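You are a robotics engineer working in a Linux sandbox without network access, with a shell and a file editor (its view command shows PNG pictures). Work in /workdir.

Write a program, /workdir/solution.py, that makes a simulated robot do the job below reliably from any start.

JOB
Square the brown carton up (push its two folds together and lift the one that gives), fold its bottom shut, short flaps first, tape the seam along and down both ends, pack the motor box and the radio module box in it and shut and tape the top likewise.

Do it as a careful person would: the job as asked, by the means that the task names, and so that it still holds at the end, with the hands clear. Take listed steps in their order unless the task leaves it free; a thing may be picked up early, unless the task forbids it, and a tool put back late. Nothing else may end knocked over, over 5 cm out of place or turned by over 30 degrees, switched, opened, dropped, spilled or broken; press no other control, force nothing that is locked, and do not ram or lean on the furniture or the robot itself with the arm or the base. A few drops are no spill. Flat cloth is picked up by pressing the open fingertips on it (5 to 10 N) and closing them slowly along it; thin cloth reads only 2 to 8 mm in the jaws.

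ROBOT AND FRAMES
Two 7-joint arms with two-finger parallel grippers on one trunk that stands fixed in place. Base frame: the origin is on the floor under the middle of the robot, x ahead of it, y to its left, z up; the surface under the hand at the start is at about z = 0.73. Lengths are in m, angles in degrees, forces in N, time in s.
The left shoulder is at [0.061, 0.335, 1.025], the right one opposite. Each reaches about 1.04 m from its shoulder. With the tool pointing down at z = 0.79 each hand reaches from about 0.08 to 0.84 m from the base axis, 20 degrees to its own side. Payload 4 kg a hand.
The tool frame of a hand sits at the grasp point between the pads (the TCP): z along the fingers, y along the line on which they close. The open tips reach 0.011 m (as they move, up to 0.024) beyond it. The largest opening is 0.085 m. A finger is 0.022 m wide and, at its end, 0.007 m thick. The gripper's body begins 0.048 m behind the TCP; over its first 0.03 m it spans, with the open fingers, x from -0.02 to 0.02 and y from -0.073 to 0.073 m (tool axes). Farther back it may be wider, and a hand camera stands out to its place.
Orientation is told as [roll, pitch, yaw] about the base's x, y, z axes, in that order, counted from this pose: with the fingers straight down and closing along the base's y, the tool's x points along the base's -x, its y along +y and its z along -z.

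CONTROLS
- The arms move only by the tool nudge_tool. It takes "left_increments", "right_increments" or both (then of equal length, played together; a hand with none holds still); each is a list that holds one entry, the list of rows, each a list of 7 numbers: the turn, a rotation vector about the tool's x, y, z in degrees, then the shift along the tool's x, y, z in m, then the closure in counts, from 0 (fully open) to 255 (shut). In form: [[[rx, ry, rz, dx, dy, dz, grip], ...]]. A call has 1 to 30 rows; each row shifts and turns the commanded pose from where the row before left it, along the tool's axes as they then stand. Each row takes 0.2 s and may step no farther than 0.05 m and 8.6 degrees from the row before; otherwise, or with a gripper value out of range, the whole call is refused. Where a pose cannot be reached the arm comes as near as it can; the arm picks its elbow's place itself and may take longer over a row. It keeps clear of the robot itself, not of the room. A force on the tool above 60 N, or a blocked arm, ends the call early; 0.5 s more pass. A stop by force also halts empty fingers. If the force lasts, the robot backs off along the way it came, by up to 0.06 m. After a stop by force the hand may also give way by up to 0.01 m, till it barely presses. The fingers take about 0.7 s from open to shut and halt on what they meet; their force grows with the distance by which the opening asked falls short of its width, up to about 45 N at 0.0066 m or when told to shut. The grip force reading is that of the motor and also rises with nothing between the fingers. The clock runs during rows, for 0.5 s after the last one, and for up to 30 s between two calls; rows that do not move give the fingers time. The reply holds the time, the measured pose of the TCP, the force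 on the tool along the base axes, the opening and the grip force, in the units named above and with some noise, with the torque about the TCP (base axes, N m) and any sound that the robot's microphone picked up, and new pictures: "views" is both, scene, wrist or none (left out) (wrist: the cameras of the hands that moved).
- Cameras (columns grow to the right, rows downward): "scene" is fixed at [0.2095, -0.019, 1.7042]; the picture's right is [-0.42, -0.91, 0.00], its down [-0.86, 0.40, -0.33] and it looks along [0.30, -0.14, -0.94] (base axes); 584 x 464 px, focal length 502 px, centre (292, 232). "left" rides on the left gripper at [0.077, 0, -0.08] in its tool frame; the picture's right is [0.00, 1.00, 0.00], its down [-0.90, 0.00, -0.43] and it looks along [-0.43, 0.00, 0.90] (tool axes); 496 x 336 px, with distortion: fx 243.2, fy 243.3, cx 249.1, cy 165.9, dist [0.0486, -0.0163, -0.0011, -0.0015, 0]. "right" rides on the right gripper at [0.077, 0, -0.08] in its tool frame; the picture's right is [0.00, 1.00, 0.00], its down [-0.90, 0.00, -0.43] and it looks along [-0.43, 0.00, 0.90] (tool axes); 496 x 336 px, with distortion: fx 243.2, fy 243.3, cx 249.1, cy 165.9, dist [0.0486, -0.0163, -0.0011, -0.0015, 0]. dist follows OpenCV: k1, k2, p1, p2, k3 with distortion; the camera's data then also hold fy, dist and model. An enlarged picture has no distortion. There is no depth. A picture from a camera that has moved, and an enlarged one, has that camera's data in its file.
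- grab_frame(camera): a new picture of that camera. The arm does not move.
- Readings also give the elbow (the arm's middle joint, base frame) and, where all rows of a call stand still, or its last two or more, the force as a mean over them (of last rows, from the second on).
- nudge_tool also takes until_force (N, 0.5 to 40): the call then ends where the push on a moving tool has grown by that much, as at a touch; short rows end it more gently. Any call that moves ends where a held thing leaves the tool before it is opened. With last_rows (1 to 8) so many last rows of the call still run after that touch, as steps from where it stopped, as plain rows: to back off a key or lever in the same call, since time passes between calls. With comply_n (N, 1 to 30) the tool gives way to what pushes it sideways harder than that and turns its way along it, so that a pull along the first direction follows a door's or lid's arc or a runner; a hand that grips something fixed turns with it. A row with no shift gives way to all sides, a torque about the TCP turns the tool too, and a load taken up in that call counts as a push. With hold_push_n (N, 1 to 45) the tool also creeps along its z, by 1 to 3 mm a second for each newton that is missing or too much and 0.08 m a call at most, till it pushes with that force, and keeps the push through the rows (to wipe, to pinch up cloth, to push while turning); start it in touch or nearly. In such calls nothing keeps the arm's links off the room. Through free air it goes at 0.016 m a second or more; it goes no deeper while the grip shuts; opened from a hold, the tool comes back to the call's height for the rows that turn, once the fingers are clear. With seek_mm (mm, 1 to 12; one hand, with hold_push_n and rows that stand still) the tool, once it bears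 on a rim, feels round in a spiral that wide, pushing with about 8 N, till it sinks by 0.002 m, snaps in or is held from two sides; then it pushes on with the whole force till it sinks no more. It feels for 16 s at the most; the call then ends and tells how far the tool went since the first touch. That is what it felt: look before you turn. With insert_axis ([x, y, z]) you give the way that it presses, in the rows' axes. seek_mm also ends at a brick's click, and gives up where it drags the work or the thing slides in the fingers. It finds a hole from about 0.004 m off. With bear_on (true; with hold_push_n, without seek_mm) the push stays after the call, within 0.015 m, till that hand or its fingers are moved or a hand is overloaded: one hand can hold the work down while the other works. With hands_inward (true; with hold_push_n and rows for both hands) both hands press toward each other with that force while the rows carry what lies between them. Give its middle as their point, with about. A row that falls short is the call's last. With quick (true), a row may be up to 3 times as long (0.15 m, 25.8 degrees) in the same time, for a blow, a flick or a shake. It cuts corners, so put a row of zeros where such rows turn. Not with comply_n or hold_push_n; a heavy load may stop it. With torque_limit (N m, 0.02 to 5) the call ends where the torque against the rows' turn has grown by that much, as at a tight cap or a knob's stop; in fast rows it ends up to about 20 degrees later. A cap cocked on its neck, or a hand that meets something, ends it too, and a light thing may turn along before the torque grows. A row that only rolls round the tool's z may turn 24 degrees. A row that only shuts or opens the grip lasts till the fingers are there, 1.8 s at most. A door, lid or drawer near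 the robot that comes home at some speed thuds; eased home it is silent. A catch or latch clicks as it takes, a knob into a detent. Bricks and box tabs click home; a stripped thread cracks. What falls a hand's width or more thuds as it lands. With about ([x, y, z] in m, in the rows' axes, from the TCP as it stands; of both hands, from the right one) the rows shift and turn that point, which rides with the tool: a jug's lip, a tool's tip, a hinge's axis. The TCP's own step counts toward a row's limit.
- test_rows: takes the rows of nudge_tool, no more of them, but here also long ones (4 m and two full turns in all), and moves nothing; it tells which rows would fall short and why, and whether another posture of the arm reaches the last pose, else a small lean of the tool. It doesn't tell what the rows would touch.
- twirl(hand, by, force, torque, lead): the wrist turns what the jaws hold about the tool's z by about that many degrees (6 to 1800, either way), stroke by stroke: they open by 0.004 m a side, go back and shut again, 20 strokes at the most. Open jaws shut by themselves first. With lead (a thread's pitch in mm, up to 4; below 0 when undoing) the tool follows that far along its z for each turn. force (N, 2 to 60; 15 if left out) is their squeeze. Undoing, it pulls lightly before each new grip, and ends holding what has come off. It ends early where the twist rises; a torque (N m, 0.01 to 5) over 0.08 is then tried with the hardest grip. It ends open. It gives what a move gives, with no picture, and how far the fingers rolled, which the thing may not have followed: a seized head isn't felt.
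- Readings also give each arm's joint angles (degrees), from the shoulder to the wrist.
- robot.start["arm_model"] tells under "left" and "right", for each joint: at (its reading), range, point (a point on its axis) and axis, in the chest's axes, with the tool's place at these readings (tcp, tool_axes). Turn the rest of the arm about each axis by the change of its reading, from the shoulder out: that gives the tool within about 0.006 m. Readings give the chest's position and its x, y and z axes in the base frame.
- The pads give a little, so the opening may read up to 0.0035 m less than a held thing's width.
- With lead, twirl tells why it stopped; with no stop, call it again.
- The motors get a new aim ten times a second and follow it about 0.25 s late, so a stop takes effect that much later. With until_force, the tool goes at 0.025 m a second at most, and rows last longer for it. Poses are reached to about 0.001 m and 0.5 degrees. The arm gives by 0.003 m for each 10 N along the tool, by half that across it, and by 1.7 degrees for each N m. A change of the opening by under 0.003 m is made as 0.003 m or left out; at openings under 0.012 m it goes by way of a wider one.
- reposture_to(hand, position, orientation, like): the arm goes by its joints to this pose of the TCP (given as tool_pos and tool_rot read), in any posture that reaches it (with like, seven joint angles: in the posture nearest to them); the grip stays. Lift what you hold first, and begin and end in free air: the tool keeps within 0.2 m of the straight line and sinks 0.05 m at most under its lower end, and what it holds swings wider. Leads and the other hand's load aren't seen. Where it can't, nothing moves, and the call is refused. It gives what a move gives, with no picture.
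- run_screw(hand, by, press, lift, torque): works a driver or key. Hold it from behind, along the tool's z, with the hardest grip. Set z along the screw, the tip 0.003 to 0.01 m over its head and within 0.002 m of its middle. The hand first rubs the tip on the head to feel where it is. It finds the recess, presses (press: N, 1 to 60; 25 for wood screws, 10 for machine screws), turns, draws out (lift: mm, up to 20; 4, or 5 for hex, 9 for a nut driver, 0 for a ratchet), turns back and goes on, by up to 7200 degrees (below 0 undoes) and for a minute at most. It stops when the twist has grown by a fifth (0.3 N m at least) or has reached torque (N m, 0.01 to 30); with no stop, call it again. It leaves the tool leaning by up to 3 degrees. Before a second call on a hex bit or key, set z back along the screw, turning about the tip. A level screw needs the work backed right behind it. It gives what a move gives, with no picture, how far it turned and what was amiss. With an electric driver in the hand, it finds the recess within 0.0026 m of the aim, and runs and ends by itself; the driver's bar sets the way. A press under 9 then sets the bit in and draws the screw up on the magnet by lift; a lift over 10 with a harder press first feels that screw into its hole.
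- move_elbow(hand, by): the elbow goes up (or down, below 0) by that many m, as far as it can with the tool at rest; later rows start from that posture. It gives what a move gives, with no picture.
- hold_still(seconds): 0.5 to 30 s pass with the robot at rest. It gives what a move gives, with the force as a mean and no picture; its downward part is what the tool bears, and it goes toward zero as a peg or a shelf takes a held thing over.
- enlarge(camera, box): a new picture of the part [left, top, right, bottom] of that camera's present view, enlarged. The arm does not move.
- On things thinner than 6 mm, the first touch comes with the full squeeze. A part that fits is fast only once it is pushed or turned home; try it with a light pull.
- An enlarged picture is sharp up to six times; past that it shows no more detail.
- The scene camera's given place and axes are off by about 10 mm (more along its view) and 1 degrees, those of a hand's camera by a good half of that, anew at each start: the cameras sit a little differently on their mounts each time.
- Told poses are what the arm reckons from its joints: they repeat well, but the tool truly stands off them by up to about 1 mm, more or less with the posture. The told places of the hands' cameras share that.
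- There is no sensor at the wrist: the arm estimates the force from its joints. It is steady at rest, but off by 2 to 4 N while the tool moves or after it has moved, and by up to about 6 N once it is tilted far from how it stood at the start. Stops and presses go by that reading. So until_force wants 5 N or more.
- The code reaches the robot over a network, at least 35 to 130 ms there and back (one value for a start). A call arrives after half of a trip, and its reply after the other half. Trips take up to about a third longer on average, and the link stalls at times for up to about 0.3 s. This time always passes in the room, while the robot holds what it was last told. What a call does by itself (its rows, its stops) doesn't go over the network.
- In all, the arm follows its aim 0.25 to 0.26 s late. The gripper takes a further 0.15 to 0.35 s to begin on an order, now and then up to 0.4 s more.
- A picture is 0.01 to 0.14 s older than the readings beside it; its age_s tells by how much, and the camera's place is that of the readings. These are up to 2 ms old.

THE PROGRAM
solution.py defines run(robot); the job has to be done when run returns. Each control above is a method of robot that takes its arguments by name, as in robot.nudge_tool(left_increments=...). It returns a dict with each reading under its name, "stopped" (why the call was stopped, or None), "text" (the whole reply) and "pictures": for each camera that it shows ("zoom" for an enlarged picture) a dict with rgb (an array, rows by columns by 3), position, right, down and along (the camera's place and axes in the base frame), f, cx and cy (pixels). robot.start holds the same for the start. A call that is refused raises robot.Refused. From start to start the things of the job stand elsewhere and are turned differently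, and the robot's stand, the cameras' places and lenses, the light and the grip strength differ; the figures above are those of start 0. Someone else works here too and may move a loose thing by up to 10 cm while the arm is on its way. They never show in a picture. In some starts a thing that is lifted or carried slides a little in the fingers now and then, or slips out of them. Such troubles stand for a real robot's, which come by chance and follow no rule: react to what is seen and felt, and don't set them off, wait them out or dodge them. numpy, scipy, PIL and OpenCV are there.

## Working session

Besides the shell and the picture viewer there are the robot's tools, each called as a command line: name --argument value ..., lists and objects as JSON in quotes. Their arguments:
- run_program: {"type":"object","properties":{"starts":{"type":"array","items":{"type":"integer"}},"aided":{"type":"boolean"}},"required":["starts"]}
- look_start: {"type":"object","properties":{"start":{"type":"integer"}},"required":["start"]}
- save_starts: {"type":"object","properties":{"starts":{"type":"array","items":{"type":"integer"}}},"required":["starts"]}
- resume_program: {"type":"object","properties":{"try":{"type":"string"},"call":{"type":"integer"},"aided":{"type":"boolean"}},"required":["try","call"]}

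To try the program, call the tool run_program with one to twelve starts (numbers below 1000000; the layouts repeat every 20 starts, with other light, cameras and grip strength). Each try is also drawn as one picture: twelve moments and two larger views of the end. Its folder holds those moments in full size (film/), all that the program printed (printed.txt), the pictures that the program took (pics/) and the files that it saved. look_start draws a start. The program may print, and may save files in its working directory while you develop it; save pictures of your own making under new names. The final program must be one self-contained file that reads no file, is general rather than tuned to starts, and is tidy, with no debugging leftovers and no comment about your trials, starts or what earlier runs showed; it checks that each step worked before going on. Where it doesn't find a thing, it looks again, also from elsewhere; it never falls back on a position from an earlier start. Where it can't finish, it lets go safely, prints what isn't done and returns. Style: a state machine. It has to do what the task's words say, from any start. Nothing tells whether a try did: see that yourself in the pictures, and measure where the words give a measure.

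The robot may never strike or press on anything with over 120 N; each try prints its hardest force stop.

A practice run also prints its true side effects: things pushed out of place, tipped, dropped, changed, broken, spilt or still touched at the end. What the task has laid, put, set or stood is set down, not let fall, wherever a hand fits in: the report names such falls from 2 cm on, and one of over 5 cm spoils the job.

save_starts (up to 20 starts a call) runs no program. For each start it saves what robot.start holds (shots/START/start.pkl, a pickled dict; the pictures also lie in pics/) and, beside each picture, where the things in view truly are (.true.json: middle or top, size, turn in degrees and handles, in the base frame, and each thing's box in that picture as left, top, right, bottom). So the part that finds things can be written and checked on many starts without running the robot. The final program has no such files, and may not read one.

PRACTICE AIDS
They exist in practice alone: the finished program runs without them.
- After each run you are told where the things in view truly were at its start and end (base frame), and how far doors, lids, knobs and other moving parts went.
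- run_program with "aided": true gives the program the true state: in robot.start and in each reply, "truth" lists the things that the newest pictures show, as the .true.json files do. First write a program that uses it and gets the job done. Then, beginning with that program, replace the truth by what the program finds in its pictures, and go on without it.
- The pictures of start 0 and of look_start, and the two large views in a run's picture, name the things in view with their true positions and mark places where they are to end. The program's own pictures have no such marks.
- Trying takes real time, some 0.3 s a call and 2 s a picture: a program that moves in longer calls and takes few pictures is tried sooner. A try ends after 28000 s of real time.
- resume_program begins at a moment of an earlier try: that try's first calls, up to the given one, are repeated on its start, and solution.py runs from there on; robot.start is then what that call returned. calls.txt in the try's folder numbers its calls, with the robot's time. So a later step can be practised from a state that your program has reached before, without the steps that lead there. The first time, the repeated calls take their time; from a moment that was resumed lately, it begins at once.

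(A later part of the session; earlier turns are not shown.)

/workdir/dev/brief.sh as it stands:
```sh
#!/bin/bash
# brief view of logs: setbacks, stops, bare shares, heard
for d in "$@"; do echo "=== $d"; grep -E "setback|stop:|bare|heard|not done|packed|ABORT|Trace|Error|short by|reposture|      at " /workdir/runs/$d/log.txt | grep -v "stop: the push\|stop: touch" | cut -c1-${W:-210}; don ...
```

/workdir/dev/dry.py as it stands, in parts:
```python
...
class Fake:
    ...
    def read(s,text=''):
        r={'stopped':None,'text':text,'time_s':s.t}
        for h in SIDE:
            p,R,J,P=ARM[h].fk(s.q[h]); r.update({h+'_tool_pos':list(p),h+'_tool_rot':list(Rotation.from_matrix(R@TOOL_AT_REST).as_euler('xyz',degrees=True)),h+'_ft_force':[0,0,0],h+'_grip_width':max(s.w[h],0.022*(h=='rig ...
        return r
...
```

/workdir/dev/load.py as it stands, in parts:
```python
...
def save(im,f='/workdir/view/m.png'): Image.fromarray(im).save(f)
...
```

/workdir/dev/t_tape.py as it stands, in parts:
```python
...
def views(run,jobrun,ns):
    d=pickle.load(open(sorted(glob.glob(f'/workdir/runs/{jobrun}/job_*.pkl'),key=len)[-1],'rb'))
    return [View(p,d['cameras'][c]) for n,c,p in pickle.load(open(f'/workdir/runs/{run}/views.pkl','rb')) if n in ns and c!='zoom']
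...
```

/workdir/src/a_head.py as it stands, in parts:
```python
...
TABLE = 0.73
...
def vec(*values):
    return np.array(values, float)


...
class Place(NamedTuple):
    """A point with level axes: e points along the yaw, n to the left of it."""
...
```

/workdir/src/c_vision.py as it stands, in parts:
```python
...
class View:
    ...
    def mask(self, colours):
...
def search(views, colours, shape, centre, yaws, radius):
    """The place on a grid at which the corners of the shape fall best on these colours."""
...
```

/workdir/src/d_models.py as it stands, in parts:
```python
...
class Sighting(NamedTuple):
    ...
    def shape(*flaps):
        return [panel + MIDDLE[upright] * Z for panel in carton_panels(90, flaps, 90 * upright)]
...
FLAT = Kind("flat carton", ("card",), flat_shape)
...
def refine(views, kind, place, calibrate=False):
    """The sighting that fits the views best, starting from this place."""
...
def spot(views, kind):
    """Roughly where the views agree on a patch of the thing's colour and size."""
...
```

```bash
cd /workdir && sed -n 1,300p src/g_job.py
```

```text
# ------------------------------------------------------------------------------------ job

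class State(Enum):
    SURVEY = "find the things"
    CLEAR = "move the boxes out of the way"
    ALIGN = "lay the flat carton ready"
    SQUARE = "square the carton up"
    STAND = "stand the carton bottom up"
    FOLD_SHORT = "fold the short flaps"
    FOLD_LONG = "fold the long flaps"
    TAPE = "tape the seam"
    PUT_GUN_BACK = "put the tape gun back"
    CHECK_TAPE = "check the tape"
    TURN = "turn the carton upright"
    PACK = "pack the boxes"
    DONE = "done"


TRIES, MOST_STRIPS = 8, 3
FOLDED = 25  # a flap that springs back to less than this has not been folded
SHUT_FLAP = 65  # only tape keeps a flap folded by more than this
GUN_OPENING = 0.05
SLOT = 0.043  # from the carton's middle to the place of a box in it
CARTON_FLOOR = 2 * CARD
SQUEEZE = 0.006


class Job:
    """The state machine. Each state is the method of its name and returns the next state."""

    def __init__(self, robot):
        self.robot = robot
        self.arms = Arms(robot)
        self.cameras = both(lambda hand: Camera(robot.start["pictures"][hand]))
        self.views = []
        self.bench = None
        self.carton = self.gun = None
        self.gun_rest = None  # where the gun is to be put back
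        self.gun_strayed = False  # whether it has been taken from there, and not been seen back yet
        self.seat = self.first_seat = None
        self.boxes = {}
        self.upright = False
        self.strips = collections.Counter()
        self.doubts = []

    def run(self, state):
        visits = collections.Counter()
        while state is not State.DONE:
            visits[state, self.upright] += 1
            if visits[state, self.upright] > TRIES:
                break
            print(state.value)
            try:
                state = getattr(self, state.name.lower())()
            except (Setback, self.robot.Refused) as setback:
                print("setback:", setback)
                self.withdraw()
        self.withdraw()
        left_over = self.doubts + ([] if state is State.DONE else self.undone(state))
        print("not done: " + ", ".join(left_over) if left_over else "the carton is packed and taped")

    def undone(self, state):
        order = [step.value for step in State][:-1]
        closing = order[order.index(State.FOLD_SHORT.value):order.index(State.TURN.value)]
        steps = order + [step + " at the top" for step in closing]
        on_top = self.upright and state.value in closing
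        return steps[steps.index(state.value + " at the top" * on_top):]

    # ---- looking

    def snap(self, hands=SIDE):
        return [View(self.robot.grab_frame(camera=hand)["pictures"][hand], self.cameras[hand]) for hand in hands]

    def look(self, poses):
        self.rest(*filter(self.arms.tangled, poses))
        self.arms.travel({hand: self.arms.at_ease(hand, pose) for hand, pose in poses.items()})
        self.views = self.snap(poses)
        return self.views

    def side_for(self, hand, target, offset):
        """The side of the target that lies so many degrees inward from the hand's shoulder."""
        return heading(bearing(self.arms.shoulder[hand] - target) + SIDE[hand] * offset)

    def overview(self):
        """Wide views of the whole table."""
        views = []
        for left, right in ((0.22, -0.15), (0.0, -0.37)):
            views += self.look({"left": viewing(vec(0.47, left, TABLE), heading(-105), 12, 0.45),
                                "right": viewing(vec(0.47, right, TABLE), heading(105), 12, 0.45)})
        return views

    def see(self, kinds, place, poses_for):
        """Look closely at a thing; if it is not near its last place, look over the table for it."""
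        for attempt in range(4):
            sighting = recognise(self.look(poses_for(place, attempt)), kinds, place)
            if sighting.score > GOOD_FIT and sighting.place.near(place, 0.04, 360):
                return sighting
            place = sighting.place if sighting.score > POOR_FIT else spot(self.overview(), kinds[0])
        raise Setback(f"the {kinds[0].name} was not recognised")

    def see_carton(self, *kinds):
        height = np.vstack(kinds[0].shape(*kinds[0].angles))[:, 2].max() / 2
        sighting = self.see(kinds, self.carton, lambda place, attempt: both(lambda hand: viewing(
            place.at(0, 0, height), heading(SIDE[hand] * (65 + 20 * (attempt % 2))), 45, 0.35 + 0.02 * attempt)))
        self.carton = sighting.place
        return sighting

    def see_standing(self, long_flaps, short_flaps):
        """Look at the standing carton, and bring it back to its site if it stands out of reach."""
        sighting = self.see_carton(*standing(self.upright, long_flaps, short_flaps))
        if self.bench.margin(self.carton) < min(self.bench.margin(self.bench.site), 0.01) - 0.015:
            height = 0.07 if self.upright else 0.087
            self.carry_carton(self.carton.at(0, 0, height), height, 0, TABLE + height + 0.02)
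            sighting = self.see_carton(sighting.kind)
        return sighting

    def confirm(self, sighting, hands=SIDE):
        if not still_there(self.snap(hands), sighting):
            raise Setback(f"the {sighting.kind.name} has moved")

    # ---- moving

    def rest(self, *hands, work=0.0):
        """Take these hands to their own sides, away from the work at this y."""
        if hands:
            self.arms.travel({hand: Pose(vec(0.45, SIDE[hand] * max(0.37, SIDE[hand] * work + 0.28), 1.06),
                                         leaning(heading(-SIDE[hand] * 30)), OPEN) for hand in hands})
        for hand in filter(self.arms.tangled, hands):
            self.arms.untangle(hand)

    def withdraw(self):
        """Put back what the hands hold, and take them out of the way."""
        for attempt in range(4):
            try:
                if attempt > 1:
                    self.let_go()
                if "right" in self.arms.carrying:
                    self.return_gun()
                self.arms.rise(1.0)
                if "left" in self.arms.carrying:
                    self.put_down("left", self.arms.carrying["left"])
                return self.rest(*SIDE)
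            except (Setback, self.robot.Refused) as setback:
                print("setback:", setback)

    def let_go(self):
        """Set down what the hands hold, right where they are."""
        for hand in list(self.arms.carrying):
            self.release(hand, self.arms.aim[hand].level(TABLE + 0.015).opened(OPEN))

    def lower(self, poses):
        """Go down to these poses gently; anything met on the way is a setback."""
        if self.arms.move(poses, step=0.02, touch=14):
            raise Setback("a hand met something on its way down")

    def take(self, hand, grip, opening, name):
        """Close the hand on a thing that should be as wide as the grip."""
        self.arms.move({hand: grip.opened(opening).shifted(0.06 * Z)})
        self.lower({hand: grip.opened(opening)})
        if abs(self.arms.grip(hand, SHUT if hand == "right" else grip.width - 0.01) - grip.width) > 0.007:
            self.arms.grip(hand, opening)
            raise Setback(f"the {name} is not in the fingers")
        self.arms.carrying[hand] = grip.opened(opening)

    def release(self, hand, pose):
        """Lower what the hand holds until it stands, and open the hand as the pose says."""
        self.arms.move({hand: pose.shifted(-0.001 * Z)}, step=0.004, touch=8)
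        del self.arms.carrying[hand]
        self.arms.grip(hand, pose.width)

    def put_down(self, hand, pose):
        self.arms.travel({hand: pose.shifted(0.1 * Z)})
        self.arms.move({hand: pose.shifted(0.025 * Z)}, step=0.02)
        self.release(hand, pose)
        self.arms.rise(0.93, [hand])

    def carry_carton(self, pinch, end_height, angle, lift):
        """Pinch the carton at this point, turn it by the angle and set it down at the site."""
        arms, start = self.arms, Place(pinch, self.carton.yaw)
        end = self.bench.site.level(TABLE + end_height)
        for hand, pose in pinching_poses(Place(pinch + 0.16 * Z, start.yaw / 4), 0, 0.04).items():
            arms.travel({hand: pose})
        self.lower(paths_of([pinching_poses(start, 0, gap) for gap in (0.03, 0.012)]))
        arms.move(pinching_poses(start, 0, -SQUEEZE), step=0.003, rest=2)
        stations = [(start.level(pinch[2] + 0.015), 0)]
        stations += [(Place(at_height(pinch + share * (end.centre - pinch), lift), start.yaw / 4), share * angle)
                     for share in np.linspace(0, 1, 2 + angle // 6)]
        stations += [(end.level(end.centre[2] + 0.012), angle)]
        arms.sweep(paths_of([pinching_poses(*station, -SQUEEZE) for station in stations]), step=0.015, turn=7)
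        arms.move(pinching_poses(end, angle, -SQUEEZE), step=0.003, rest=2)
        self.carton = self.bench.site
        arms.move(pinching_poses(end, angle, 0.01), step=0.003)
        arms.move(paths_of([pinching_poses(end.level(end.centre[2] + 0.03), angle, 0.035),
                            pinching_poses(Place(at_height(end.centre, 1.0), end.yaw / 4), angle, 0.04)]))
        self.rest(*SIDE, work=end.centre[1])

    # ---- boxes

    def strain(self, grip, name):
        """How awkward it is for the left hand to hold a box like this."""
        fingers = grip.point + np.outer([1, -1], (grip.width / 2 + 0.016) * grip.axes[:, 1])
        crowding = sum(max(0, 0.02 - (np.abs(place.local(fingers)[:, :2]) - vec(*BOXES[other][1][:2]) / 2)
                           .max(axis=1).min()) for other, place in self.boxes.items() if other != name)
        reach = self.arms.reach("left", grip.shifted(0.08 * Z))
        roll = abs(self.arms.posture("left", grip)[6])
        return (1 + grip.axes[2, 2] + max(0, roll - 130) / 100 + 10 * crowding + 20 * max(0, reach - 0.71)
                + 10 * max(0, 0.005 - self.bench.clearance(balls_of(grip)[1:])))

    def see_box(self, name):
        sighting = self.see(box_kinds(name), self.boxes[name], lambda place, attempt: {"left": viewing(
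            place.at(0, 0, 0.02), self.side_for("left", place.centre, 70 - 140 * (attempt % 2)), 30, 0.3)})
        self.boxes[name] = sighting.place
        return sighting

    def grip_for(self, box):
        size = np.ptp(box.kind.shape()[0], axis=0)
        tips = box.place.at(0, 0, max(0.015, size[2] - 0.022))
        grips = []
        for quarter, lean in itertools.product(range(4), (0, -18, 18, -35, 35)):
            axes, width = leaning(heading(box.place.yaw + 90 * quarter), lean), size[1 - quarter % 2]
            if width < 0.06:
                grips.append(Pose(tips - fingertip(width) * axes[:, 2], axes, width))
        return min(grips, key=lambda grip: self.strain(grip, box.kind.name))

    def pick_box(self, name):
        """Lift a box; give the grip as it would be with the box at the origin."""
        box = self.see_box(name)
        grip = self.grip_for(box)
        views = self.look({"left": grip.opened(OPEN).shifted(0.1 * Z)})
        closer = refine(views, box.kind, box.place)
        if closer.score < POOR_FIT or not closer.place.near(box.place, 0.008, 8):
            raise Setback(f"the {name} has moved")
        grip = grip.shifted((closer.place.centre - box.place.centre) / 2)
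        self.take("left", grip, grip.width + 0.024, name)
        self.arms.rise(grip.point[2] + 0.08, ["left"])
        return grip.shifted(-(box.place.centre + closer.place.centre) / 2)

    @staticmethod
    def regrip(grip, centre, yaw):
        """The same grip on a box that stands at this centre, with the hand's camera on this side."""
        turn = spin(Z, yaw - bearing(grip.axes[:, 0]))
        return Pose(centre + turn @ grip.point, turn @ grip.axes, grip.width)

    def park_box(self, name, grip):
        parking = self.bench.parking_spot([place.centre for other, place in self.boxes.items() if other != name])
        grip = min((self.regrip(grip, parking.centre, yaw) for yaw in (0, 90, -90, 180)),
                   key=lambda grip: self.strain(grip, name))
        self.put_down("left", grip.opened(grip.width + 0.024))
        self.boxes[name] = Place(parking.centre, bearing(grip.axes[:, 0]))

    # ---- the states

    def survey(self):
        for camera in self.cameras.values():
            camera.error = np.zeros(7)
        views = self.overview()
        flat = recognise(views, [FLAT], spot(views, FLAT))
        centre = np.maximum(flat.place.centre, (0.45, -0.25, 0))
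        for hand, other in itertools.permutations(SIDE):
            self.rest(other, work=centre[1])
            for offset, slant, distance in ((60, 30, 0.38), (140, 8, 0.28), (220, 8, 0.4), (290, 35, 0.33)):
                views += self.look({hand: viewing(centre, self.side_for(hand, centre, offset), slant, distance)})
        flat = refine(views, FLAT, flat_by_slits(views, flat.place), calibrate=True)
        if flat.score < 0.7:
            raise Setback("the flat carton was not recognised")
        self.carton, self.gun = flat.place, spot(views, GUN)
        self.bench = Bench(views, self.arms.shoulder, self.carton, self.gun)
        self.arms.evasion = lambda hand, pose: self.bench.evasion(pose, hand == "right" and hand in self.arms.carrying)
        self.boxes = {name: spot(views, box_kinds(name)[0]) for name in BOXES}
        return State.CLEAR

    def clear(self):
        self.rest("right")
        for name in sorted(BOXES, key=lambda name: -self.boxes[name].centre[1]):
            if self.boxes[name].centre[1] < self.bench.flat_place.centre[1] + 0.28:
                self.park_box(name, self.pick_box(name))
        return State.ALIGN

    def align(self):
        flat, goal = self.see_carton(FLAT), self.bench.flat_place
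        if self.carton.near(goal, 0.02, 6):
            return State.SQUARE
        for hand, pose in pressing_poses(self.carton, 0.1).items():
            self.arms.travel({hand: pose})
        self.confirm(flat)
        self.lower(pressing_poses(self.carton, 0.006))
        self.confirm(flat)
        self.arms.move(pressing_poses(self.carton, -0.006), step=0.003, rest=2)
        corners = CORNER_SIGNS * vec(0.17, 0.12, 0)
        path = [Place(vec(self.carton.centre[0], goal.centre[1], TABLE), self.carton.yaw)]
        path += [goal._replace(yaw=yaw) for yaw in np.linspace(self.carton.yaw, goal.yaw, 20)]
        path = [self.bench.drawn_back(place, corners, 0.01) for place in path]
        self.arms.move(paths_of([pressing_poses(place, -0.006) for place in path]), step=0.01, rest=1)
        self.carton = goal
        self.arms.rise(0.86)
        return State.SQUARE

    def square(self):
        """Push the folds together, lift the left one, and bend it over so far that it springs back square."""
        arms = self.arms
```

```bash
cd /workdir && sed -n 301,600p src/g_job.py; cat dev/hook.py
```

```text
        sighting = self.see_carton(FLAT, TUBE)
        shear, flat = 0, self.carton
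        if sighting.kind is TUBE:
            shear = min(round(sighting.angles[0]), 88)
            flat = Place(self.carton.at(0, HALF_LENGTH * (1 - cosd(shear))), self.carton.yaw - 90)
        elif not flat.near(self.bench.flat_place, 0.025, 8):
            return State.ALIGN

        def squeezing(angles):
            return paths_of([squaring_poses(flat, angle) for angle in angles])

        ready = squaring_poses(flat, shear, back=0.014)
        arms.rise(ready["left"].point[2] + 0.1)
        arms.travel(both(lambda hand: ready[hand].shifted(0.1 * Z)))
        self.confirm(sighting)
        self.lower(both(lambda hand: ready[hand].shifted(0.008 * Z * (shear > 0))))
        arms.move(squaring_poses(flat, shear), step=0.003, rest=2)
        if not shear:
            opening = (0.3, 0.6, 1, 1.5, 2, 3, 4, 5, 6, 6, 6, *range(7, 46, 2))
            arms.move(squeezing(opening), rest=2)
            if (arms.lag("right") - arms.lag("left")) @ flat.e > 0.022:
                arms.move(squeezing(opening[:9:-1] + (0,)))
                arms.move(ready, step=0.005)
                raise Setback("the carton did not give")
        arms.move(squeezing([*range(shear or 46, 88, 2), 88]), rest=2)
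        away = squaring_poses(flat, 88, back=0.02)["right"]
        arms.move({"right": [away, away.shifted(0.1 * Z + 0.05 * flat.e), away.shifted(0.15 * Z + 0.2 * flat.e)]})
        arms.move({"left": squeezing([*range(90, 131, 2), *range(131, 140)])["left"]}, rest=3)
        arms.move({"left": squeezing(range(138, 89, -2))["left"]}, rest=3)
        arms.move({"left": arms.aim["left"].shifted(0.05 * Z)}, step=0.005)
        arms.rise(1.0)
        self.carton = Place(flat.at(HALF_LENGTH, 0), flat.yaw + 90)
        return State.STAND

    def stand(self):
        sighting = self.see_carton(TUBE, FLAT, *standing(False, [0], [0]))
        if sighting.kind is FLAT or sighting.angles[0] < 85 and sighting.kind is TUBE:
            return State.SQUARE
        if sighting.kind is not TUBE:
            return State.FOLD_SHORT
        offset = LONG_CREASE - 0.015
        self.carry_carton(self.carton.at(-offset, 0, HALF_LENGTH + CARD), MIDDLE[False] + offset, 90, TABLE + 0.2)
        return State.STAND

    def fold_short(self):
        arms = self.arms
        sighting = self.see_standing([0], [0, 60])
        top = self.carton.level(TOP[self.upright])

        def folding(*span):
            return both(lambda hand: [short_flap_pose(top, hand, angle) for angle in range(*span)])

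        for hand in SIDE:
            arms.travel({hand: short_flap_pose(top, hand, -25).shifted(0.05 * Z)})
        self.confirm(sighting)
        self.lower(folding(-25, 88, 7))
        arms.move(folding(94, 123, 7), rest=2, touch=12)
        arms.move(folding(100, 51, -12))
        arms.rise(top.centre[2] + 0.1)
        return State.FOLD_LONG

    def fold_long(self):
        """Fold one long flap while the short ones are kept down, then the other, and press both flat."""
        arms = self.arms
        sighting = self.see_standing([0, 45], [60, 0])
        if sighting.angles[1::2].min() < FOLDED:
            return State.FOLD_SHORT
        top = self.carton.level(TOP[self.upright])
        angles = {"right": sighting.angles[0], "left": sighting.angles[2]}
        start = both(lambda hand: long_flap_pose(top, hand, angles[hand]))

        def folding(hand, *span):
            return [long_flap_pose(top, hand, angle) for angle in np.linspace(*span)]

        def fold(hand):
            arms.move({hand: start[hand].shifted(0.05 * Z)})
            self.lower({hand: start[hand].shifted(0.014 * Z)})
            arms.move({hand: folding(hand, angles[hand], 68, 16)}, step=0.005, rest=1)

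        arms.travel({"right": start["right"].shifted(0.06 * Z - 0.05 * top.n)})
        arms.travel({"left": keeping_pose(top, 0.11)})
        self.confirm(sighting)
        if max(angles.values()) < FOLDED:
            self.lower({"left": keeping_pose(top, -0.024)})
            fold("right")
            arms.move({"left": keeping_pose(top, 0.11)})
            fold("left")
        else:
            for hand in sorted(SIDE, key=angles.get, reverse=True):
                fold(hand)
        arms.move(both(lambda hand: folding(hand, 70, 95, 6)), rest=2)
        arms.move(both(lambda hand: folding(hand, 85, 45, 5)))
        arms.move(both(lambda hand: arms.aim[hand].shifted(0.1 * Z + 0.04 * SIDE[hand] * top.n)))
        return State.TAPE

    def tape(self):
        sighting = self.see_standing([45, 90, 0], [70])
        if sighting.angles[::2].min() < FOLDED:
            return State.FOLD_LONG
        self.pick_gun()
        self.run_gun(sighting)
        return State.PUT_GUN_BACK

    def put_gun_back(self):
        if "right" in self.arms.carrying:
            self.return_gun()
        if self.see_gun().place.near(self.gun_rest, 0.03, 15):
            self.gun_strayed = False
            return State.CHECK_TAPE
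        self.pick_gun()
        return State.PUT_GUN_BACK

    def see_gun(self):
        sighting = self.see([GUN], self.gun, lambda place, attempt: {"right": viewing(
            place.at(0, 0, 0.03), heading(100 - 30 * attempt), 25, 0.33)})
        self.gun = sighting.place
        return sighting

    def measure_seat(self):
        """Look how the gun has moved in the hand since it was gripped; tell whether it still sits well."""
        hand = self.arms.measured("right")
        if hand.width < GUN_HANDLE_WIDTH / 2:
            del self.arms.carrying["right"]
            raise Setback("the tape gun has slipped out of the fingers")
        seen = seat_of_gun(*self.snap(["right"]), hand)
        if seen is None:
            return False
        self.first_seat = self.first_seat or seen
        self.seat = Seat(*(now - first + meant for now, first, meant in zip(seen, self.first_seat, GUN_SEAT)))
        return self.first_seat.near(GUN_SEAT) and self.seat.near(GUN_SEAT)

    def guide_gun(self, poses, step, turn=6.0, rest=0):
        self.arms.sweep({"right": [self.seat.hand(pose) for pose in poses]}, step, turn, rest)

    def pick_gun(self):
        arms = self.arms
        self.rest("left", work=self.carton.centre[1] + 0.05)
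        gun = self.see_gun()
        views = self.look({"right": viewing(gun.place.at(0.03, 0, 0.03), gun.place.e, 8, 0.27)})
        closer = refine(views, GUN, gun.place)
        self.gun = closer.place
        if closer.score < GOOD_FIT or not closer.place.near(gun.place, 0.008, 5):
            raise Setback("the tape gun has moved")
        way = self.bench.gun_way(self.gun, self.carton)
        grip = GUN_SEAT.hand(way[0])
        arms.travel({"right": grip.opened(GUN_OPENING).shifted(0.1 * Z)})
        self.confirm(closer, ["right"])
        self.take("right", grip.opened(GUN_HANDLE_WIDTH), GUN_OPENING, GUN.name)
        self.seat, self.first_seat = GUN_SEAT, None
        if not self.gun_strayed:
            self.gun_rest = self.gun
        if not self.measure_seat():
            raise Setback("the tape gun sits badly in the fingers")
        self.gun_strayed = True
        self.guide_gun(way[1:], 0.02)

    def run_gun(self, sighting):
        """Lay one strip up the far wall, along the seam and down the near wall, and cut it."""
        arms, top = self.arms, self.carton.level(TOP[self.upright])

        def swing(*stations, **pace):
            self.guide_gun([gun_pose(top, *station) for station in stations], **pace)

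        def roll(*stations, **pace):
            self.guide_gun([rolling_pose(top, *station) for station in stations], **pace)

        arms.travel({"left": viewing(top.centre, heading(85), 50, 0.4)})
        swing((0.125, PASSING_HEIGHT - top.centre[2], FAR_SLOPE, BESIDE), step=0.02)
        self.confirm(sighting, ["left"])
        if not self.measure_seat():
            raise Setback("the tape gun has slid in the fingers")
        swing((0.125, PASSING_HEIGHT - top.centre[2], FAR_SLOPE), (0.124, -TAPE_LEG, FAR_SLOPE), step=0.02)
        arms.travel({"left": straddling_pose(top, 0.09)})
        arms.move({"left": straddling_pose(top, -0.01)}, step=0.006, rest=2)
        arms.heard.clear()
        roll((END_WALL, -TAPE_LEG, 0, FAR_SLOPE, 6), step=0.004, rest=2)
        roll((END_WALL, -0.005, 0, FAR_SLOPE, 7.5), (END_WALL, -0.003, 30, FAR_SLOPE, 4), step=0.005)
        if "rip" not in arms.heard:
            raise Setback("the tape did not take hold")
        swing((0.108, 0.012, FAR_SLOPE), (0.094, 0.0135, FAR_SLOPE), step=0.005)
        roll((0.089, 0, 90, FAR_SLOPE, 8), (0.04, 0, 90, FAR_SLOPE, 8), step=0.005, rest=2)
        arms.move({"left": [straddling_pose(top, 0.03), straddling_pose(top, 0.06).shifted(0.14 * top.n)]}, step=0.02)
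        arms.travel({"left": steadying_pose(top, 0.04, 0.09)})
        arms.move({"left": [steadying_pose(top, 0.01), steadying_pose(top, -0.011)]}, step=0.005, rest=2)
        roll(*[(along, 0, 90, np.interp(along, [-0.1, 0.04], [25, FAR_SLOPE]), 7)
               for along in np.linspace(0.03, -0.1, 14)], step=0.006, turn=3, rest=1)
        swing((-0.118, 0.006, 15), (-0.124, -0.002, NEAR_SLOPE), (-0.124, -0.01, NEAR_SLOPE), step=0.006, turn=3)
        roll((-END_WALL, -0.01, 180, NEAR_SLOPE, 7.5), step=0.004, rest=1)
        roll((-END_WALL, -TAPE_LEG, 180, NEAR_SLOPE, 8), step=0.005, rest=1)
        roll(*[(-END_WALL, -TAPE_LEG, 180, slope, 5) for slope in range(14, 57, 6)], step=0.012, turn=3, rest=1)
        swing((-0.135, -TAPE_LEG, 55), step=0.02)
        self.strips[self.upright] += 1

    def return_gun(self):
        arms, top = self.arms, self.carton.level(TOP[self.upright])
        way, hand = self.bench.gun_way(self.gun_rest, self.carton)[::-1], arms.aim["right"]
        if top.local(hand.point)[1] > BESIDE / 2:
            roller = hand.point + hand.axes @ self.seat.moved(ROLLER)
            arms.move({"right": hand.shifted(max(0, 0.07 - top.local(roller)[2]) * Z)}, step=0.02)
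            self.guide_gun([gun_pose(top, 0.02, 0.07, 45, BESIDE), way[0]], 0.02)
        arms.rise(1.0, ["left"])
        self.measure_seat()
        nearest = np.argmin([np.linalg.norm(self.seat.hand(pose).wrist - arms.aim["right"].wrist) for pose in way[:-1]])
        self.guide_gun(way[nearest:-1], 0.02)
        self.release("right", self.seat.hand(way[-1]).opened(GUN_OPENING))
        self.gun = self.gun_rest
        arms.rise(0.93, ["right"])

    def check_tape(self):
        """Go on when the flaps stay shut and the seam and both ends show tape."""
        if self.see_standing([90, 45], [90]).angles[::2].min() < SHUT_FLAP:
            return State.TAPE
        top = self.carton.level(TOP[self.upright])
        ends = both(lambda hand: SIDE[hand] * top.e)
        views = self.look(both(lambda hand: viewing(top.at(0, 0, -0.025) + END_WALL * ends[hand],
                                                    unit(ends[hand] + SIDE[hand] * top.n), 44, 0.22, 30)))
        stretches = [(seam_of(top), Z)]
        stretches += [(np.linspace(top.at(0, 0, -0.01), top.at(0, 0, -0.036), 8) + END_WALL * end, end)
                      for end in ends.values()]
        if max(bare_share(views, points, normal, 0.048 * top.n) for points, normal in stretches) > 0.3:
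            if self.strips[self.upright] < MOST_STRIPS:
                return State.TAPE
            self.doubts.append("tape both ends of the " + ("top" if self.upright else "bottom"))
        return State.DONE if self.upright else State.TURN

    def turn(self):
        self.see_carton(*standing(False, [90], [90]), *standing(True, [0], [0]))
        if not shows_tape(self.views, seam_of(self.carton.level(TOP[False]))):
            self.upright = True
            return State.PACK
        self.carry_carton(at_height(self.carton.centre, TOP[False] - 0.083), 0.083, 180, TABLE + 0.17)
        return State.TURN

    def pack(self):
        """Look what the carton holds, and set the next box down in its free half."""
        arms = self.arms
        sighting = self.see_standing([0], [0])
        arms.travel({"right": viewing(self.carton.at(0, 0, 0.08), heading(-60), 45, 0.42)})
        inside = contents(self.look({"left": viewing(self.carton.at(0, 0, 0.04), self.carton.n, 5, 0.33)}), self.carton)
        outside = [name for name in BOXES if name not in inside]
        if not outside:
            return State.FOLD_SHORT
        name = outside[0]
        grip = self.pick_box(name)
        if grip.axes[2, 2] > -0.99:
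            self.park_box(name, grip)
            return State.PACK
        end = -1 if sum(inside.values()) > 0 else 1
        grip = self.regrip(grip, self.carton.at(end * SLOT, 0, CARTON_FLOOR), bearing(-end * self.carton.e))
        arms.travel({"left": arms.aim["left"].level(0.97)})
        arms.travel({"left": grip.level(0.97)})
        self.confirm(sighting, ["right"])
        arms.move({"left": grip.level(0.97)})
        self.lower({"left": grip.shifted(0.025 * Z)})
        self.release("left", grip.opened(grip.width + 0.012))
        self.boxes[name] = Place(at_height(grip.point, TABLE), self.carton.yaw)
        arms.move({"left": arms.aim["left"].level(0.97)}, step=0.02)
        return State.PACK


def run(robot):
    Job(robot).run(State.SURVEY)


# ---- DEV HOOK
import pickle as _pk, traceback as _tb, time as _time, os as _os
np.set_printoptions(precision=3, suppress=True, linewidth=200)
_VERBOSE=True; _T={}; _LOG=[]; _N=[0]; _FRESH=set()
import sys as _sys, types as _types
_m=_types.ModuleType('sol'); _sys.modules['sol']=_m
for _c in (Place,Camera,Bench,Pose): _c.__module__='sol'; setattr(_m,_c.__name__,_c)
_JOB=[None]
def _CARRY(): return _JOB[0] and 'left' in _JOB[0].arms.carrying or _JOB[0] and _JOB[0].arms.measured('right').width<0.01 and _JOB[0].arms.carrying
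class _Spy:
    def __init__(s,r):
        s._r=r; s.start=dict(r.start); s.Refused=r.Refused; s.note(r.start)
        if s.start['time_s']>0.5:
            z=_pk.load(open('/workdir/shots/0/start.pkl','rb')); s.start.setdefault('arm_model',z['arm_model']); s.start.update(pictures=z['pictures'])
            s.start.setdefault('chest position',z['chest position'])
    def note(s,r):
        t=r.get('truth')
        if t:
            t=t['things'] if isinstance(t,dict) else t
            _T.update({x['name']:x for x in t}); _FRESH.update(x['name'] for x in t)
    def __getattr__(s,n):
        def f(**k):
            _N[0]+=1; r=getattr(s._r,n)(**k); s.note(r)
            if r.get('time_s',0)>1700: raise _Abort()
            if n=='reposture_to': print(f'      [{_N[0]}] reposture',k['hand'],[int(q) for q in r[k['hand']+'_joint angles']])
            if n=='grab_frame': _LOG.append((_N[0],k['camera'],r['pictures'][k['camera']]))
            for l in r['text'].split('\n'):
                if 'short by' in l or (l.startswith('heard') and set(l[7:].split(', '))-{'rip'}): print(f'      [{_N[0]}]',l[:150])
            if r.get('stopped') and not ('held thing left' in r['stopped'] and not _CARRY()): print(f'      [{_N[0]}] stop:',r['stopped'][:130])
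            return r
        return f
def _truth(kind):
    if kind.name in BOXES: t=_T[kind.name]; return vec(*t['centre']),t['yaw'],90
    if kind is GUN: t=_T['red tape gun']; return vec(*t['centre'])+spin(Z,t['yaw'])@vec(-0.047,-0.017,0),t['yaw'],360
    t=_T['brown carton']
    if kind is FLAT: return vec(*t['centre'])+0.07*heading(t['yaw']),t['yaw'],360
    if 'brown carton back wall' in _T and 'brown carton back wall' in _FRESH: return (vec(*t['centre'])+vec(*_T['brown carton back wall']['centre']))/2,t['yaw'],90
    return vec(*t['centre']),t['yaw'],90
def _flaps(): return ' '.join(sorted(''.join(w[0] for w in k.split()[2:]).upper()+f"{t['now']:.0f}" for k,t in _T.items() if 'now' in t and k in _FRESH))
_recognise=recognise
def recognise(views,kinds,place,radius=0.13):
    t0=_time.process_time(); s=_recognise(views,kinds,place,radius); e=''
    try: c,y,p=_truth(s.kind); e=f"err {(1000*(s.place.centre-c))[:2].round(1)} {wrap(s.place.yaw-y,p):.1f} "+(_flaps() if len(s.angles) and (s.score<0.8 or _VERBOSE) else '')
    except KeyError: pass
    print(f"   [{_N[0]}] saw {s.kind.name} {s.place.centre[:2]} {s.place.yaw:.1f} {s.angles.round(0)} q={s.score:.2f} moved {1000*np.linalg.norm(s.place.centre-place.centre):.0f} {e} ({_time.process_time()-t0:.1f}s)")
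    _FRESH.clear(); return s
def _wrap_state(name):
    f=getattr(Job,name)
    def g(self):
        _JOB[0]=self; a=self.arms; print(f"   [{_N[0]}] t={a.reading['time_s']:.0f}",*[[int(q) for q in a.reading[h+'_joint angles']] for h in SIDE])
        try: _pk.dump({k:v for k,v in self.__dict__.items() if k not in('robot','arms','views')}|{'state':name},open(f'job_{_N[0]}.pkl','wb'))
        except Exception as e: print('pickle',e)
        try: r=f(self)
        except Setback as e:
            _SETBACKS[0]+=1
            if _SETBACKS[0]>=_MAXSET: print('setback',e); raise _Abort()
            print('      at',[(x.name,x.lineno) for x in _tb.extract_tb(e.__traceback__)[1:4]],*[(a.measured(h).point,[int(q) for q in a.reading[h+'_joint angles']]) for h in SIDE]); raise
        if name=='survey':
            b=self.bench; print('   cams',*[(c.error*[1000,1000,1000,1,1,1,1]).round(1) for c in self.cameras.values()]); print(f'   edge {b.edge:.3f} leaflet',b.leaflet.centre[:2],b.leaflet.yaw,round(b.leaflet_half_width,3),'cloth',None if b.cloth is None else b.cloth.ravel(),'flat',b.flat_place.centre[:2],'site',b.site.centre[:2],b.site.yaw,round(b.margin(b.site),3))
        if name=='tape': print('   heard',{k:a.heard.count(k) for k in set(a.heard)})
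        return r
    setattr(Job,name,g)
for _s in State:
    if hasattr(Job,_s.name.lower()): _wrap_state(_s.name.lower())
_run=run
def _show(a,tag=''):
    print('     ',tag,*[f"{h[0]} lag {(1000*a.lag(h)).round(1)} F {a.force(h).round(1)} w {a.measured(h).width}" for h in SIDE],_flaps())
def _resumed(robot,run,n):
    job=Job(robot); d=_pk.load(open(f'/workdir/runs/{run}/job_{n}.pkl','rb')); st=d.pop('state'); job.__dict__.update(d); _N[0]=n
    if job.bench: job.arms.evasion=lambda hand,pose: job.bench.evasion(pose,hand=='right' and hand in job.arms.carrying)
    for h in SIDE:
        if job.arms.aim[h].width>0.083: job.arms.aim[h]=job.arms.aim[h].opened(OPEN)
    return job,State[st.upper()]
class _Abort(BaseException): pass
_SETBACKS=[0]; _MAXSET=6
def run(robot):
    out=_sys.stdout; _sys.stdout=open('log.txt','w',buffering=1)
    try:
        if 'experiment' in globals(): experiment(_Spy(robot))
        else: _run(_Spy(robot))
    except _Abort: print('ABORTED')
    except Exception: _tb.print_exc(file=_sys.stdout); print('CRASH',file=out)
    finally: _sys.stdout=out; _pk.dump(_LOG,open('views.pkl','wb')); _pk.dump(_ROWS,open('rows.pkl','wb'))
_move=Arms.move
def _move2(self,paths,step=0.04,turn=8.0,rest=0,touch=None):
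    r=_move(self,paths,step,turn,rest,touch)
    if max(np.linalg.norm(self.lag(h)) for h in paths)>0.006 or max(np.linalg.norm(self.force(h)) for h in paths)>9:
        fr=_sys._getframe(1); fr.f_code.co_name!='sweep' and print(f'      [{_N[0]}] {fr.f_code.co_name}',*[f"{h[0]} lag {(1000*self.lag(h)).round(0)} F {self.force(h).round(0)}" for h in paths])
    return r
Arms.move=_move2
_still=still_there
def still_there(views,sighting):
    ex=fo=0
    for view in views:
        o=Outline(view,sighting.solids); ex+=len(o.pixels); d=np.linalg.norm(view.position-np.vstack(sighting.solids),axis=1).min()
        o.snap(view.mask(sighting.kind.colours),round(0.007*view.focal[0]/max(d,0.1))); fo+=len(o.pixels)
    print(f'      [{_N[0]}] confirm {sighting.kind.name} {fo}/{ex}'); return _still(views,sighting)
_ROWS=[]; _play=Arms._play
def _play2(self,rows,limits):
    before={h:(tuple(self.aim[h]),self.reading[h+'_joint angles']) for h in SIDE}; _play(self,rows,limits)
    _ROWS.append((_N[0],before,[{h:tuple(p) for h,p in r.items()} for r in rows],{h:self.reading[h+'_joint angles'] for h in SIDE},self.reading['stopped']))
    for h in rows[0]:
        q=self.reading[h+'_joint angles']
        if self.reading[h+'_elbow'][2]<0.98 or abs(q[5])>112 or max(abs(q[i]) for i in(0,2,4,6))>168: print(f'      [{_N[0]}] joints',h,[int(x) for x in q],'elbow',self.reading[h+'_elbow'])
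Arms._play=_play2

def _state(job,robot,tag,save=False):
    a=job.arms; top=job.carton.level(TOP[job.upright]); B=spin(Z,top.yaw); _FRESH.clear(); pic=robot.grab_frame(camera='scene')
    m=a.measured('right'); roller=top.local(m.point+m.axes@ROLLER); t=_T['brown carton']; c=top.local(vec(*t['centre']))
    slope=math.degrees(math.atan2(-m.axes[2,0],m.axes[:,0]@top.e))
    print(tag,'roller',(1000*roller).round(1),round(slope,1),'FR',(a.force('right')@B).round(1),'M',(vec(*a.reading['right_moment'])@B).round(2),'FL',(a.force('left')@B).round(1),'wall',(1000*c).round(),t['yaw'],'gun',(1000*top.local(vec(*_T['red tape gun']['centre']))).round(),a.heard,_flaps() if save else ''); a.heard.clear()
_guide=Job.guide_gun
def _guide2(self,*p,**k):
    a=self.arms; n=len(a.heard); _guide(self,*p,**k); top=self.carton.level(TOP[self.upright]); B=spin(Z,top.yaw); m=a.measured('right'); G=m.axes@spin(Y,-self.seat.droop)
    print(f'        [{_N[0]}] roller',(1000*top.local(m.point+m.axes@self.seat.moved(ROLLER))).round(),round(math.degrees(math.atan2(-G[2,0],G[:,0]@top.e))),'FR',(a.force('right')@B).round(1),'Mz',round(vec(*a.reading['right_moment'])@G[:,2],2),'FL',(a.force('left')@B).round(0),'w',m.width,'J6',int(a.reading['right_joint angles'][5]),' '.join(a.heard[n:]))
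Job.guide_gun=_guide2
_cont=contents
def contents(views,carton):
    r=_cont(views,carton); print('   inside',r,{n:(1000*carton.local(vec(*_T[n]['centre']))).round() for n in BOXES if n in _T}); return r

_seat=seat_of_gun
def seat_of_gun(view,hand):
    s=_seat(view,hand); t=_T.get('red tape gun')
    if s is None: print('      seat not found'); return s
    print(f'      [{_N[0]}] seat',(1000*s.slide).round(1),round(s.droop,1),'roller',(1000*(s.moved(ROLLER)-GUN_SEAT.moved(ROLLER))).round(1),'true centre',t and (1000*(vec(*t['centre'])-hand.point)@hand.axes).round(1)); return s

def _legs(job,robot):
    job.see_carton(*standing(job.upright,[90,45],[90])); top=job.carton.level(TOP[job.upright]); ims=[]
    ends = both(lambda hand: end_for(top, hand))
    views = job.look(both(lambda hand: viewing(top.at(0, 0, -0.03) + 0.1 * ends[hand], unit(ends[hand] + 1.2 * SIDE[hand] * top.n), 58, 0.25)))
_bare=bare_share
def bare_share(views,points,normal,aside):
    r=_bare(views,points,normal,aside); print('      bare',round(r,2),'cos',[round(float(unit(v.position-points.mean(axis=0))@normal),2) for v in views]); return r
```

```bash
cd /workdir && ls runs/081_start5 runs/081_start5/film | head -40; ls runs/081_start5/*.png; W=170 dev/brief.sh 081_start1 081_start2 081_start3 081_start6 081_start14 081_start8
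```

```text
runs/081_start5:
calls.txt
film
film.png
job_0.pkl
job_128.pkl
job_168.pkl
job_209.pkl
job_44.pkl
job_86.pkl
log.txt
pics
printed.txt
rows.pkl
solution.py
views.pkl

runs/081_start5/film:
00_0s.png
01_19s.png
02_44s.png
03_61s.png
04_84s.png
05_103s.png
06_135s.png
07_161s.png
08_201s.png
09_239s.png
10_297s.png
11_332s.png
runs/081_start5/film.png
=== 081_start1
      [259] heard: snap
   heard {'rip': 14, 'snap': 1}
      bare 0.0 cos [0.49, 0.74]
      bare 0.0 cos [0.49, -0.69]
      bare 0.0 cos [-0.86, -0.18]
      at [('pack', 1653), ('pick_box', 1343), ('take', 1271)] (array([0.574, 0.449, 0.766]), [-4, 48, 15, 89, -16, 43, -63]) (array([ 0.536, -0.303,  1.081]), [-10, 38, 4
setback: the radio module box is not in the fingers
      [536] heard: snap
   heard {'rip': 14, 'snap': 1}
      [550] stop: stopped in row 3 (right hand): the force on the tool changed by as much as was asked; the commanded pose now lies on the row's lin
      bare 0.0 cos [0.49, 0.62]
      bare 0.0 cos [0.49, -0.79]
      bare 0.0 cos [-0.86, 0.16]
the carton is packed and taped
=== 081_start2
      [291] heard: snap
   heard {'snap': 1, 'rip': 14}
      bare 0.0 cos [0.49, 0.56]
      bare 0.0 cos [0.5, -0.84]
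      bare 0.0 cos [-0.86, 0.36]
      [539] heard: snap
   heard {'snap': 1, 'rip': 14}
      bare 0.0 cos [0.49, 0.49]
      bare 0.0 cos [0.49, -0.86]
      bare 0.0 cos [-0.86, 0.49]
the carton is packed and taped
=== 081_start3
      [82] stop: stopped in row 7 (left hand): the force on the tool changed by as much as was asked; the commanded pose now lies on the row's line
      [265] heard: snap
   heard {'snap': 1, 'rip': 14}
      [282] stop: stopped in row 3 (right hand): the force on the tool changed by as much as was asked; the commanded pose now lies on the row's lin
      bare 0.0 cos [0.49, 0.72]
      bare 0.0 cos [0.49, -0.72]
      bare 0.0 cos [-0.86, -0.1]
      [513] heard: snap
   heard {'snap': 1, 'rip': 14}
      [530] stop: stopped in row 3 (right hand): the force on the tool changed by as much as was asked; the commanded pose now lies on the row's lin
      bare 0.0 cos [0.49, 0.61]
      bare 0.0 cos [0.49, -0.79]
      bare 0.0 cos [-0.86, 0.19]
the carton is packed and taped
=== 081_start6
      [260] heard: snap
   heard {'rip': 14, 'snap': 1}
      [277] stop: stopped in row 3 (right hand): the force on the tool changed by as much as was asked; the commanded pose now lies on the row's lin
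      bare 0.0 cos [0.49, 0.58]
      bare 0.0 cos [0.5, -0.84]
      bare 0.0 cos [-0.86, 0.33]
      [509] heard: snap
   heard {'rip': 16, 'snap': 1}
      bare 0.0 cos [0.49, 0.49]
      bare 0.0 cos [0.49, -0.86]
      bare 0.0 cos [-0.86, 0.5]
the carton is packed and taped
=== 081_start14
      [255] heard: snap
   heard {'snap': 1, 'rip': 14}
      [271] stop: stopped in row 3 (right hand): the force on the tool changed by as much as was asked; the commanded pose now lies on the row's lin
      bare 0.0 cos [0.49, 0.49]
      bare 0.0 cos [0.49, -0.86]
      bare 0.0 cos [-0.86, 0.5]
      [391] stop: stopped in row 7 (left hand): the force on the tool changed by as much as was asked; the commanded pose now lies on the row's line
      [511] heard: snap
   heard {'snap': 1, 'rip': 14}
      [527] stop: stopped in row 3 (right hand): the force on the tool changed by as much as was asked; the commanded pose now lies on the row's lin
      bare 0.0 cos [0.49, 0.49]
      bare 0.0 cos [0.5, -0.86]
      bare 0.0 cos [-0.86, 0.49]
the carton is packed and taped
=== 081_start8
      at [('clear', 1385), ('pick_box', 1343), ('take', 1271)] (array([0.465, 0.035, 0.786]), [32, 43, -6, 94, 6, 42, 24]) (array([ 0.45, -0.37,  1.06]), [-7, 11, -2, 90,
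setback: the radio module box is not in the fingers
      [298] heard: snap
   heard {'rip': 2, 'snap': 1}
      [427] heard: snap
   heard {'rip': 14, 'snap': 1}
      [445] stop: stopped in row 3 (right hand): the force on the tool changed by as much as was asked; the commanded pose now lies on the row's lin
      bare 0.0 cos [0.48, 0.72]
      bare 0.0 cos [0.49, -0.7]
      bare 0.0 cos [-0.86, -0.13]
      [734] heard: snap
   heard {'rip': 14, 'snap': 1}
      [752] stop: stopped in row 3 (right hand): the force on the tool changed by as much as was asked; the commanded pose now lies on the row's lin
      bare 0.0 cos [0.49, 0.59]
      bare 0.0 cos [0.5, -0.79]
      bare 0.0 cos [-0.86, 0.2]
the carton is packed and taped
```

```bash
cd /workdir && cat dev/pics.py; sed -n 1,30p dev/t_tape.py; ls shots | head -30; ls shots/5 shots/5/pics
```

```text
import pickle,sys
from PIL import Image
sys.path.insert(0,'/workdir'); from mont import mont
# pics.py scale cols run:lo-hi ...
fs=[]
for a in sys.argv[3:]:
    run,r=a.split(':'); lo,hi=(list(map(int,r.split('-')))*2)[:2] if '-' in r else (int(r),int(r))
    for N,c,p in pickle.load(open(f'/workdir/runs/{run}/views.pkl','rb')):
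        if lo<=N<=hi: f=f'/workdir/view/{run[4:]}_{N}{c[0]}.png'; Image.fromarray(p['rgb']).save(f); fs.append(f)
mont(fs,'/workdir/view/m.png',int(sys.argv[2]),float(sys.argv[1])); print(len(fs))
import pickle,numpy as np,cv2,sys,types,glob
args=sys.argv[1:]; sys.argv=['x']
exec(open('/workdir/solution.py').read().split('# ---- DEV HOOK')[0])
_m=types.ModuleType('sol'); sys.modules['sol']=_m
for c in (Place,Camera,Bench,Pose): setattr(_m,c.__name__,c)
np.set_printoptions(precision=2,suppress=True,linewidth=200)
def views(run,jobrun,ns):
    d=pickle.load(open(sorted(glob.glob(f'/workdir/runs/{jobrun}/job_*.pkl'),key=len)[-1],'rb'))
    return [View(p,d['cameras'][c]) for n,c,p in pickle.load(open(f'/workdir/runs/{run}/views.pkl','rb')) if n in ns and c!='zoom']
def show(vs,top):
    for v in vs:
        for name,pts in (('far',[top.at(END_WALL,0,-d) for d in (0.01,0.022,0.034,0.06)]),('near',[top.at(-END_WALL,0,-d) for d in (0.01,0.022,0.034,0.06)]),('top',[top.at(a,0) for a in(-0.08,-0.03,0.03,0.08)])):
            nrm={'far':top.e,'near':-top.e,'top':Z}[name]; c=unit(v.position-pts[0])@nrm
            if c<0.1: continue
            P=np.array([[p+a*top.n for a in (-0.048,-0.012,0.012,0.048)] for p in pts]); px=v.project(P)
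            print(name,round(c,2),*[r for r in v.sample(v.chroma,px).sum(axis=-1)])
if __name__=='__main__':
    show(views('074_start12','059_start12',(296,297)),Place(vec(0.475,-0.027,TOP[False]),21.2)); print()
    show(views('069_start12','059_start12',range(300,320)),Place(vec(0.47,-0.031,TOP[False]),20)); print()
    L=pickle.load(open('/workdir/runs/059_start2/views.pkl','rb')); print([n for n,c,p in L if 254<n<262 or n>493])
    show(views('059_start2','059_start2',(260,261)),Place(vec(0.5,-0.114,TOP[False]),13.1))
0
1
10
11
12
13
14
15
16
17
18
19
2
3
4
5
6
7
8
9
shots/5:
pics
start.pkl

shots/5/pics:
000_left.json
000_left.png
000_left.true.json
000_right.json
000_right.png
000_right.true.json
000_scene.json
000_scene.png
000_scene.true.json
```

```bash
cd /workdir && python3 dev/pics.py 0.7 3 081_start5:1-12; cat shots/5/pics/000_scene.true.json | head -c 1500
```

```text
4
{"time_s": 0.0, "things": [{"name": "brown carton", "centre": [0.5, -0.119, 0.732], "size": [0.2, 0.096, 0.004], "yaw": -77.0, "tilt": 0, "foot_top_z": [0.73, 0.733], "box": [208, 309, 317, 358]}, {"name": "motor box", "centre": [0.599, 0.222, 0.75], "size": [0.056, 0.056, 0.04], "yaw": 98.0, "tilt": 0, "foot_top_z": [0.73, 0.77]}, {"name": "brown carton inside", "top": [0.459, -0.129, 0.803], "size": [0.188, 0.128], "yaw": -77.0}, {"name": "radio module box", "centre": [0.47, 0.084, 0.746], "size": [0.095, 0.052, 0.032], "yaw": -9.0, "tilt": 0, "foot_top_z": [0.73, 0.762], "box": [141, 343, 197, 394]}, {"name": "folded orange t-shirt", "centre": [0.44, 0.418, 0.761], "size": [0.215, 0.244, 0.021], "yaw": -89.0, "tilt": 0, "foot_top_z": [0.749, 0.773]}, {"name": "folded orange t-shirt", "centre": [0.443, 0.422, 0.74], "size": [0.215, 0.244, 0.021], "yaw": -91.0, "tilt": 0, "foot_top_z": [0.728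, 0.752]}, {"name": "brown carton left bottom flap", "centre": [0.415, -0.108, 0.738], "handles": [[0.394, -0.136, 0.739]], "moves": "turns", "axis": [0.23, -0.97, 0.03], "pivot": [0.45, -0.1, 0.738], "now": 0.0, "shut_open": [90.0, 0.0], "box": [263, 309, 353, 372]}, {"name": "brown carton front bottom flap", "centre": [0.418, -0.138, 0.732], "handles": [[0.384, -0.113, 0.732]], "moves": "turns", "axis": [-0.23, 0.97, 0.0], "pivot": [0.453, -0.13, 0.732], "now": 0.0, "shut_open": [90.0, 0.0], "box": [266, 308, 372, 375]}, {"name": "brown carton left wall", "centre": [0.493, -0.089, 0.73
```

View /workdir/view/m.png

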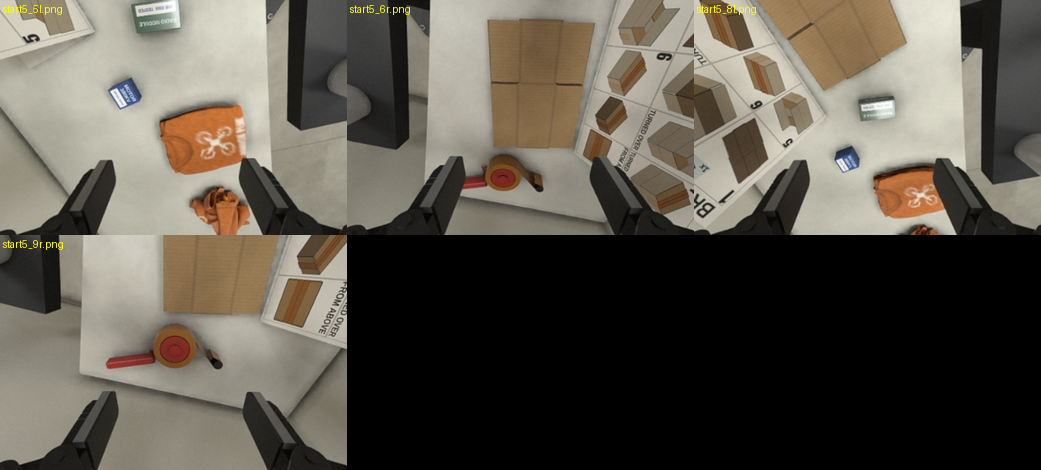

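```bash
cd /workdir && cat > dev/t_s5.py <<'E'
exec(open('/workdir/dev/t_tape.py').read().split("def show")[0])
from PIL import Image
vs=views('081_start5','081_start5',range(1,10))
print([c.white for c in {v.camera for v in vs}])
p=spot(vs,FLAT); print(p)
s=search(vs,FLAT.colours,FLAT.shape(),p.centre,FLAT.yaws,0.13); print(s, refine(vs,FLAT,s))
print(refine(vs,FLAT,Place(vec(0.516,-0.187,TABLE),-77)))
ims=[]
for v in vs:
    im=(v.rgb*150).clip(0,255).astype(np.uint8); m=v.mask(('card',))>0; im2=im.copy(); im2[m]=(0,255,0); ims.append(np.vstack([im,im2]))
Image.fromarray(np.hstack(ims)).resize((1400,474)).save('/workdir/view/m.png')
v=vs[1]; print(v.chroma[60:200:30,230:330:25].round(2).transpose(2,0,1))
E
python3 dev/t_s5.py
```

```text
[array([191.14, 189.17, 174.93], dtype=float32), array([168.08, 164.44, 153.06], dtype=float32)]
Place(centre=array([ 0.52, -0.19,  0.73]), yaw=0)
Place(centre=array([ 0.58, -0.22,  0.73]), yaw=10) Sighting(kind=Kind(name='flat carton', colours=('card',), shape=<function flat_shape at 0x7f2df5fc3600>, angles=(), yaws=range(-90, 90, 5)), place=Place(centre=array([ 0.58, -0.23,  0.73]), yaw=np.float64(12.61781824457277)), angles=array([], dtype=float64), score=np.float64(0.3485714285714286))
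Sighting(kind=Kind(name='flat carton', colours=('card',), shape=<function flat_shape at 0x7f2df5fc3600>, angles=(), yaws=range(-90, 90, 5)), place=Place(centre=array([ 0.52, -0.19,  0.73]), yaw=np.float64(-76.44954473580185)), angles=array([], dtype=float64), score=np.float64(0.8342749529190208))
[[[0.19 0.21 0.21 0.2 ]
  [0.19 0.2  0.2  0.2 ]
  [0.19 0.2  0.2  0.21]
  [0.19 0.2  0.19 0.19]
  [0.19 0.19 0.19 0.18]]

 [[0.29 0.29 0.3  0.27]
  [0.28 0.29 0.29 0.28]
  [0.27 0.29 0.28 0.28]
  [0.28 0.28 0.28 0.28]
  [0.28 0.28 0.29 0.29]]]
```

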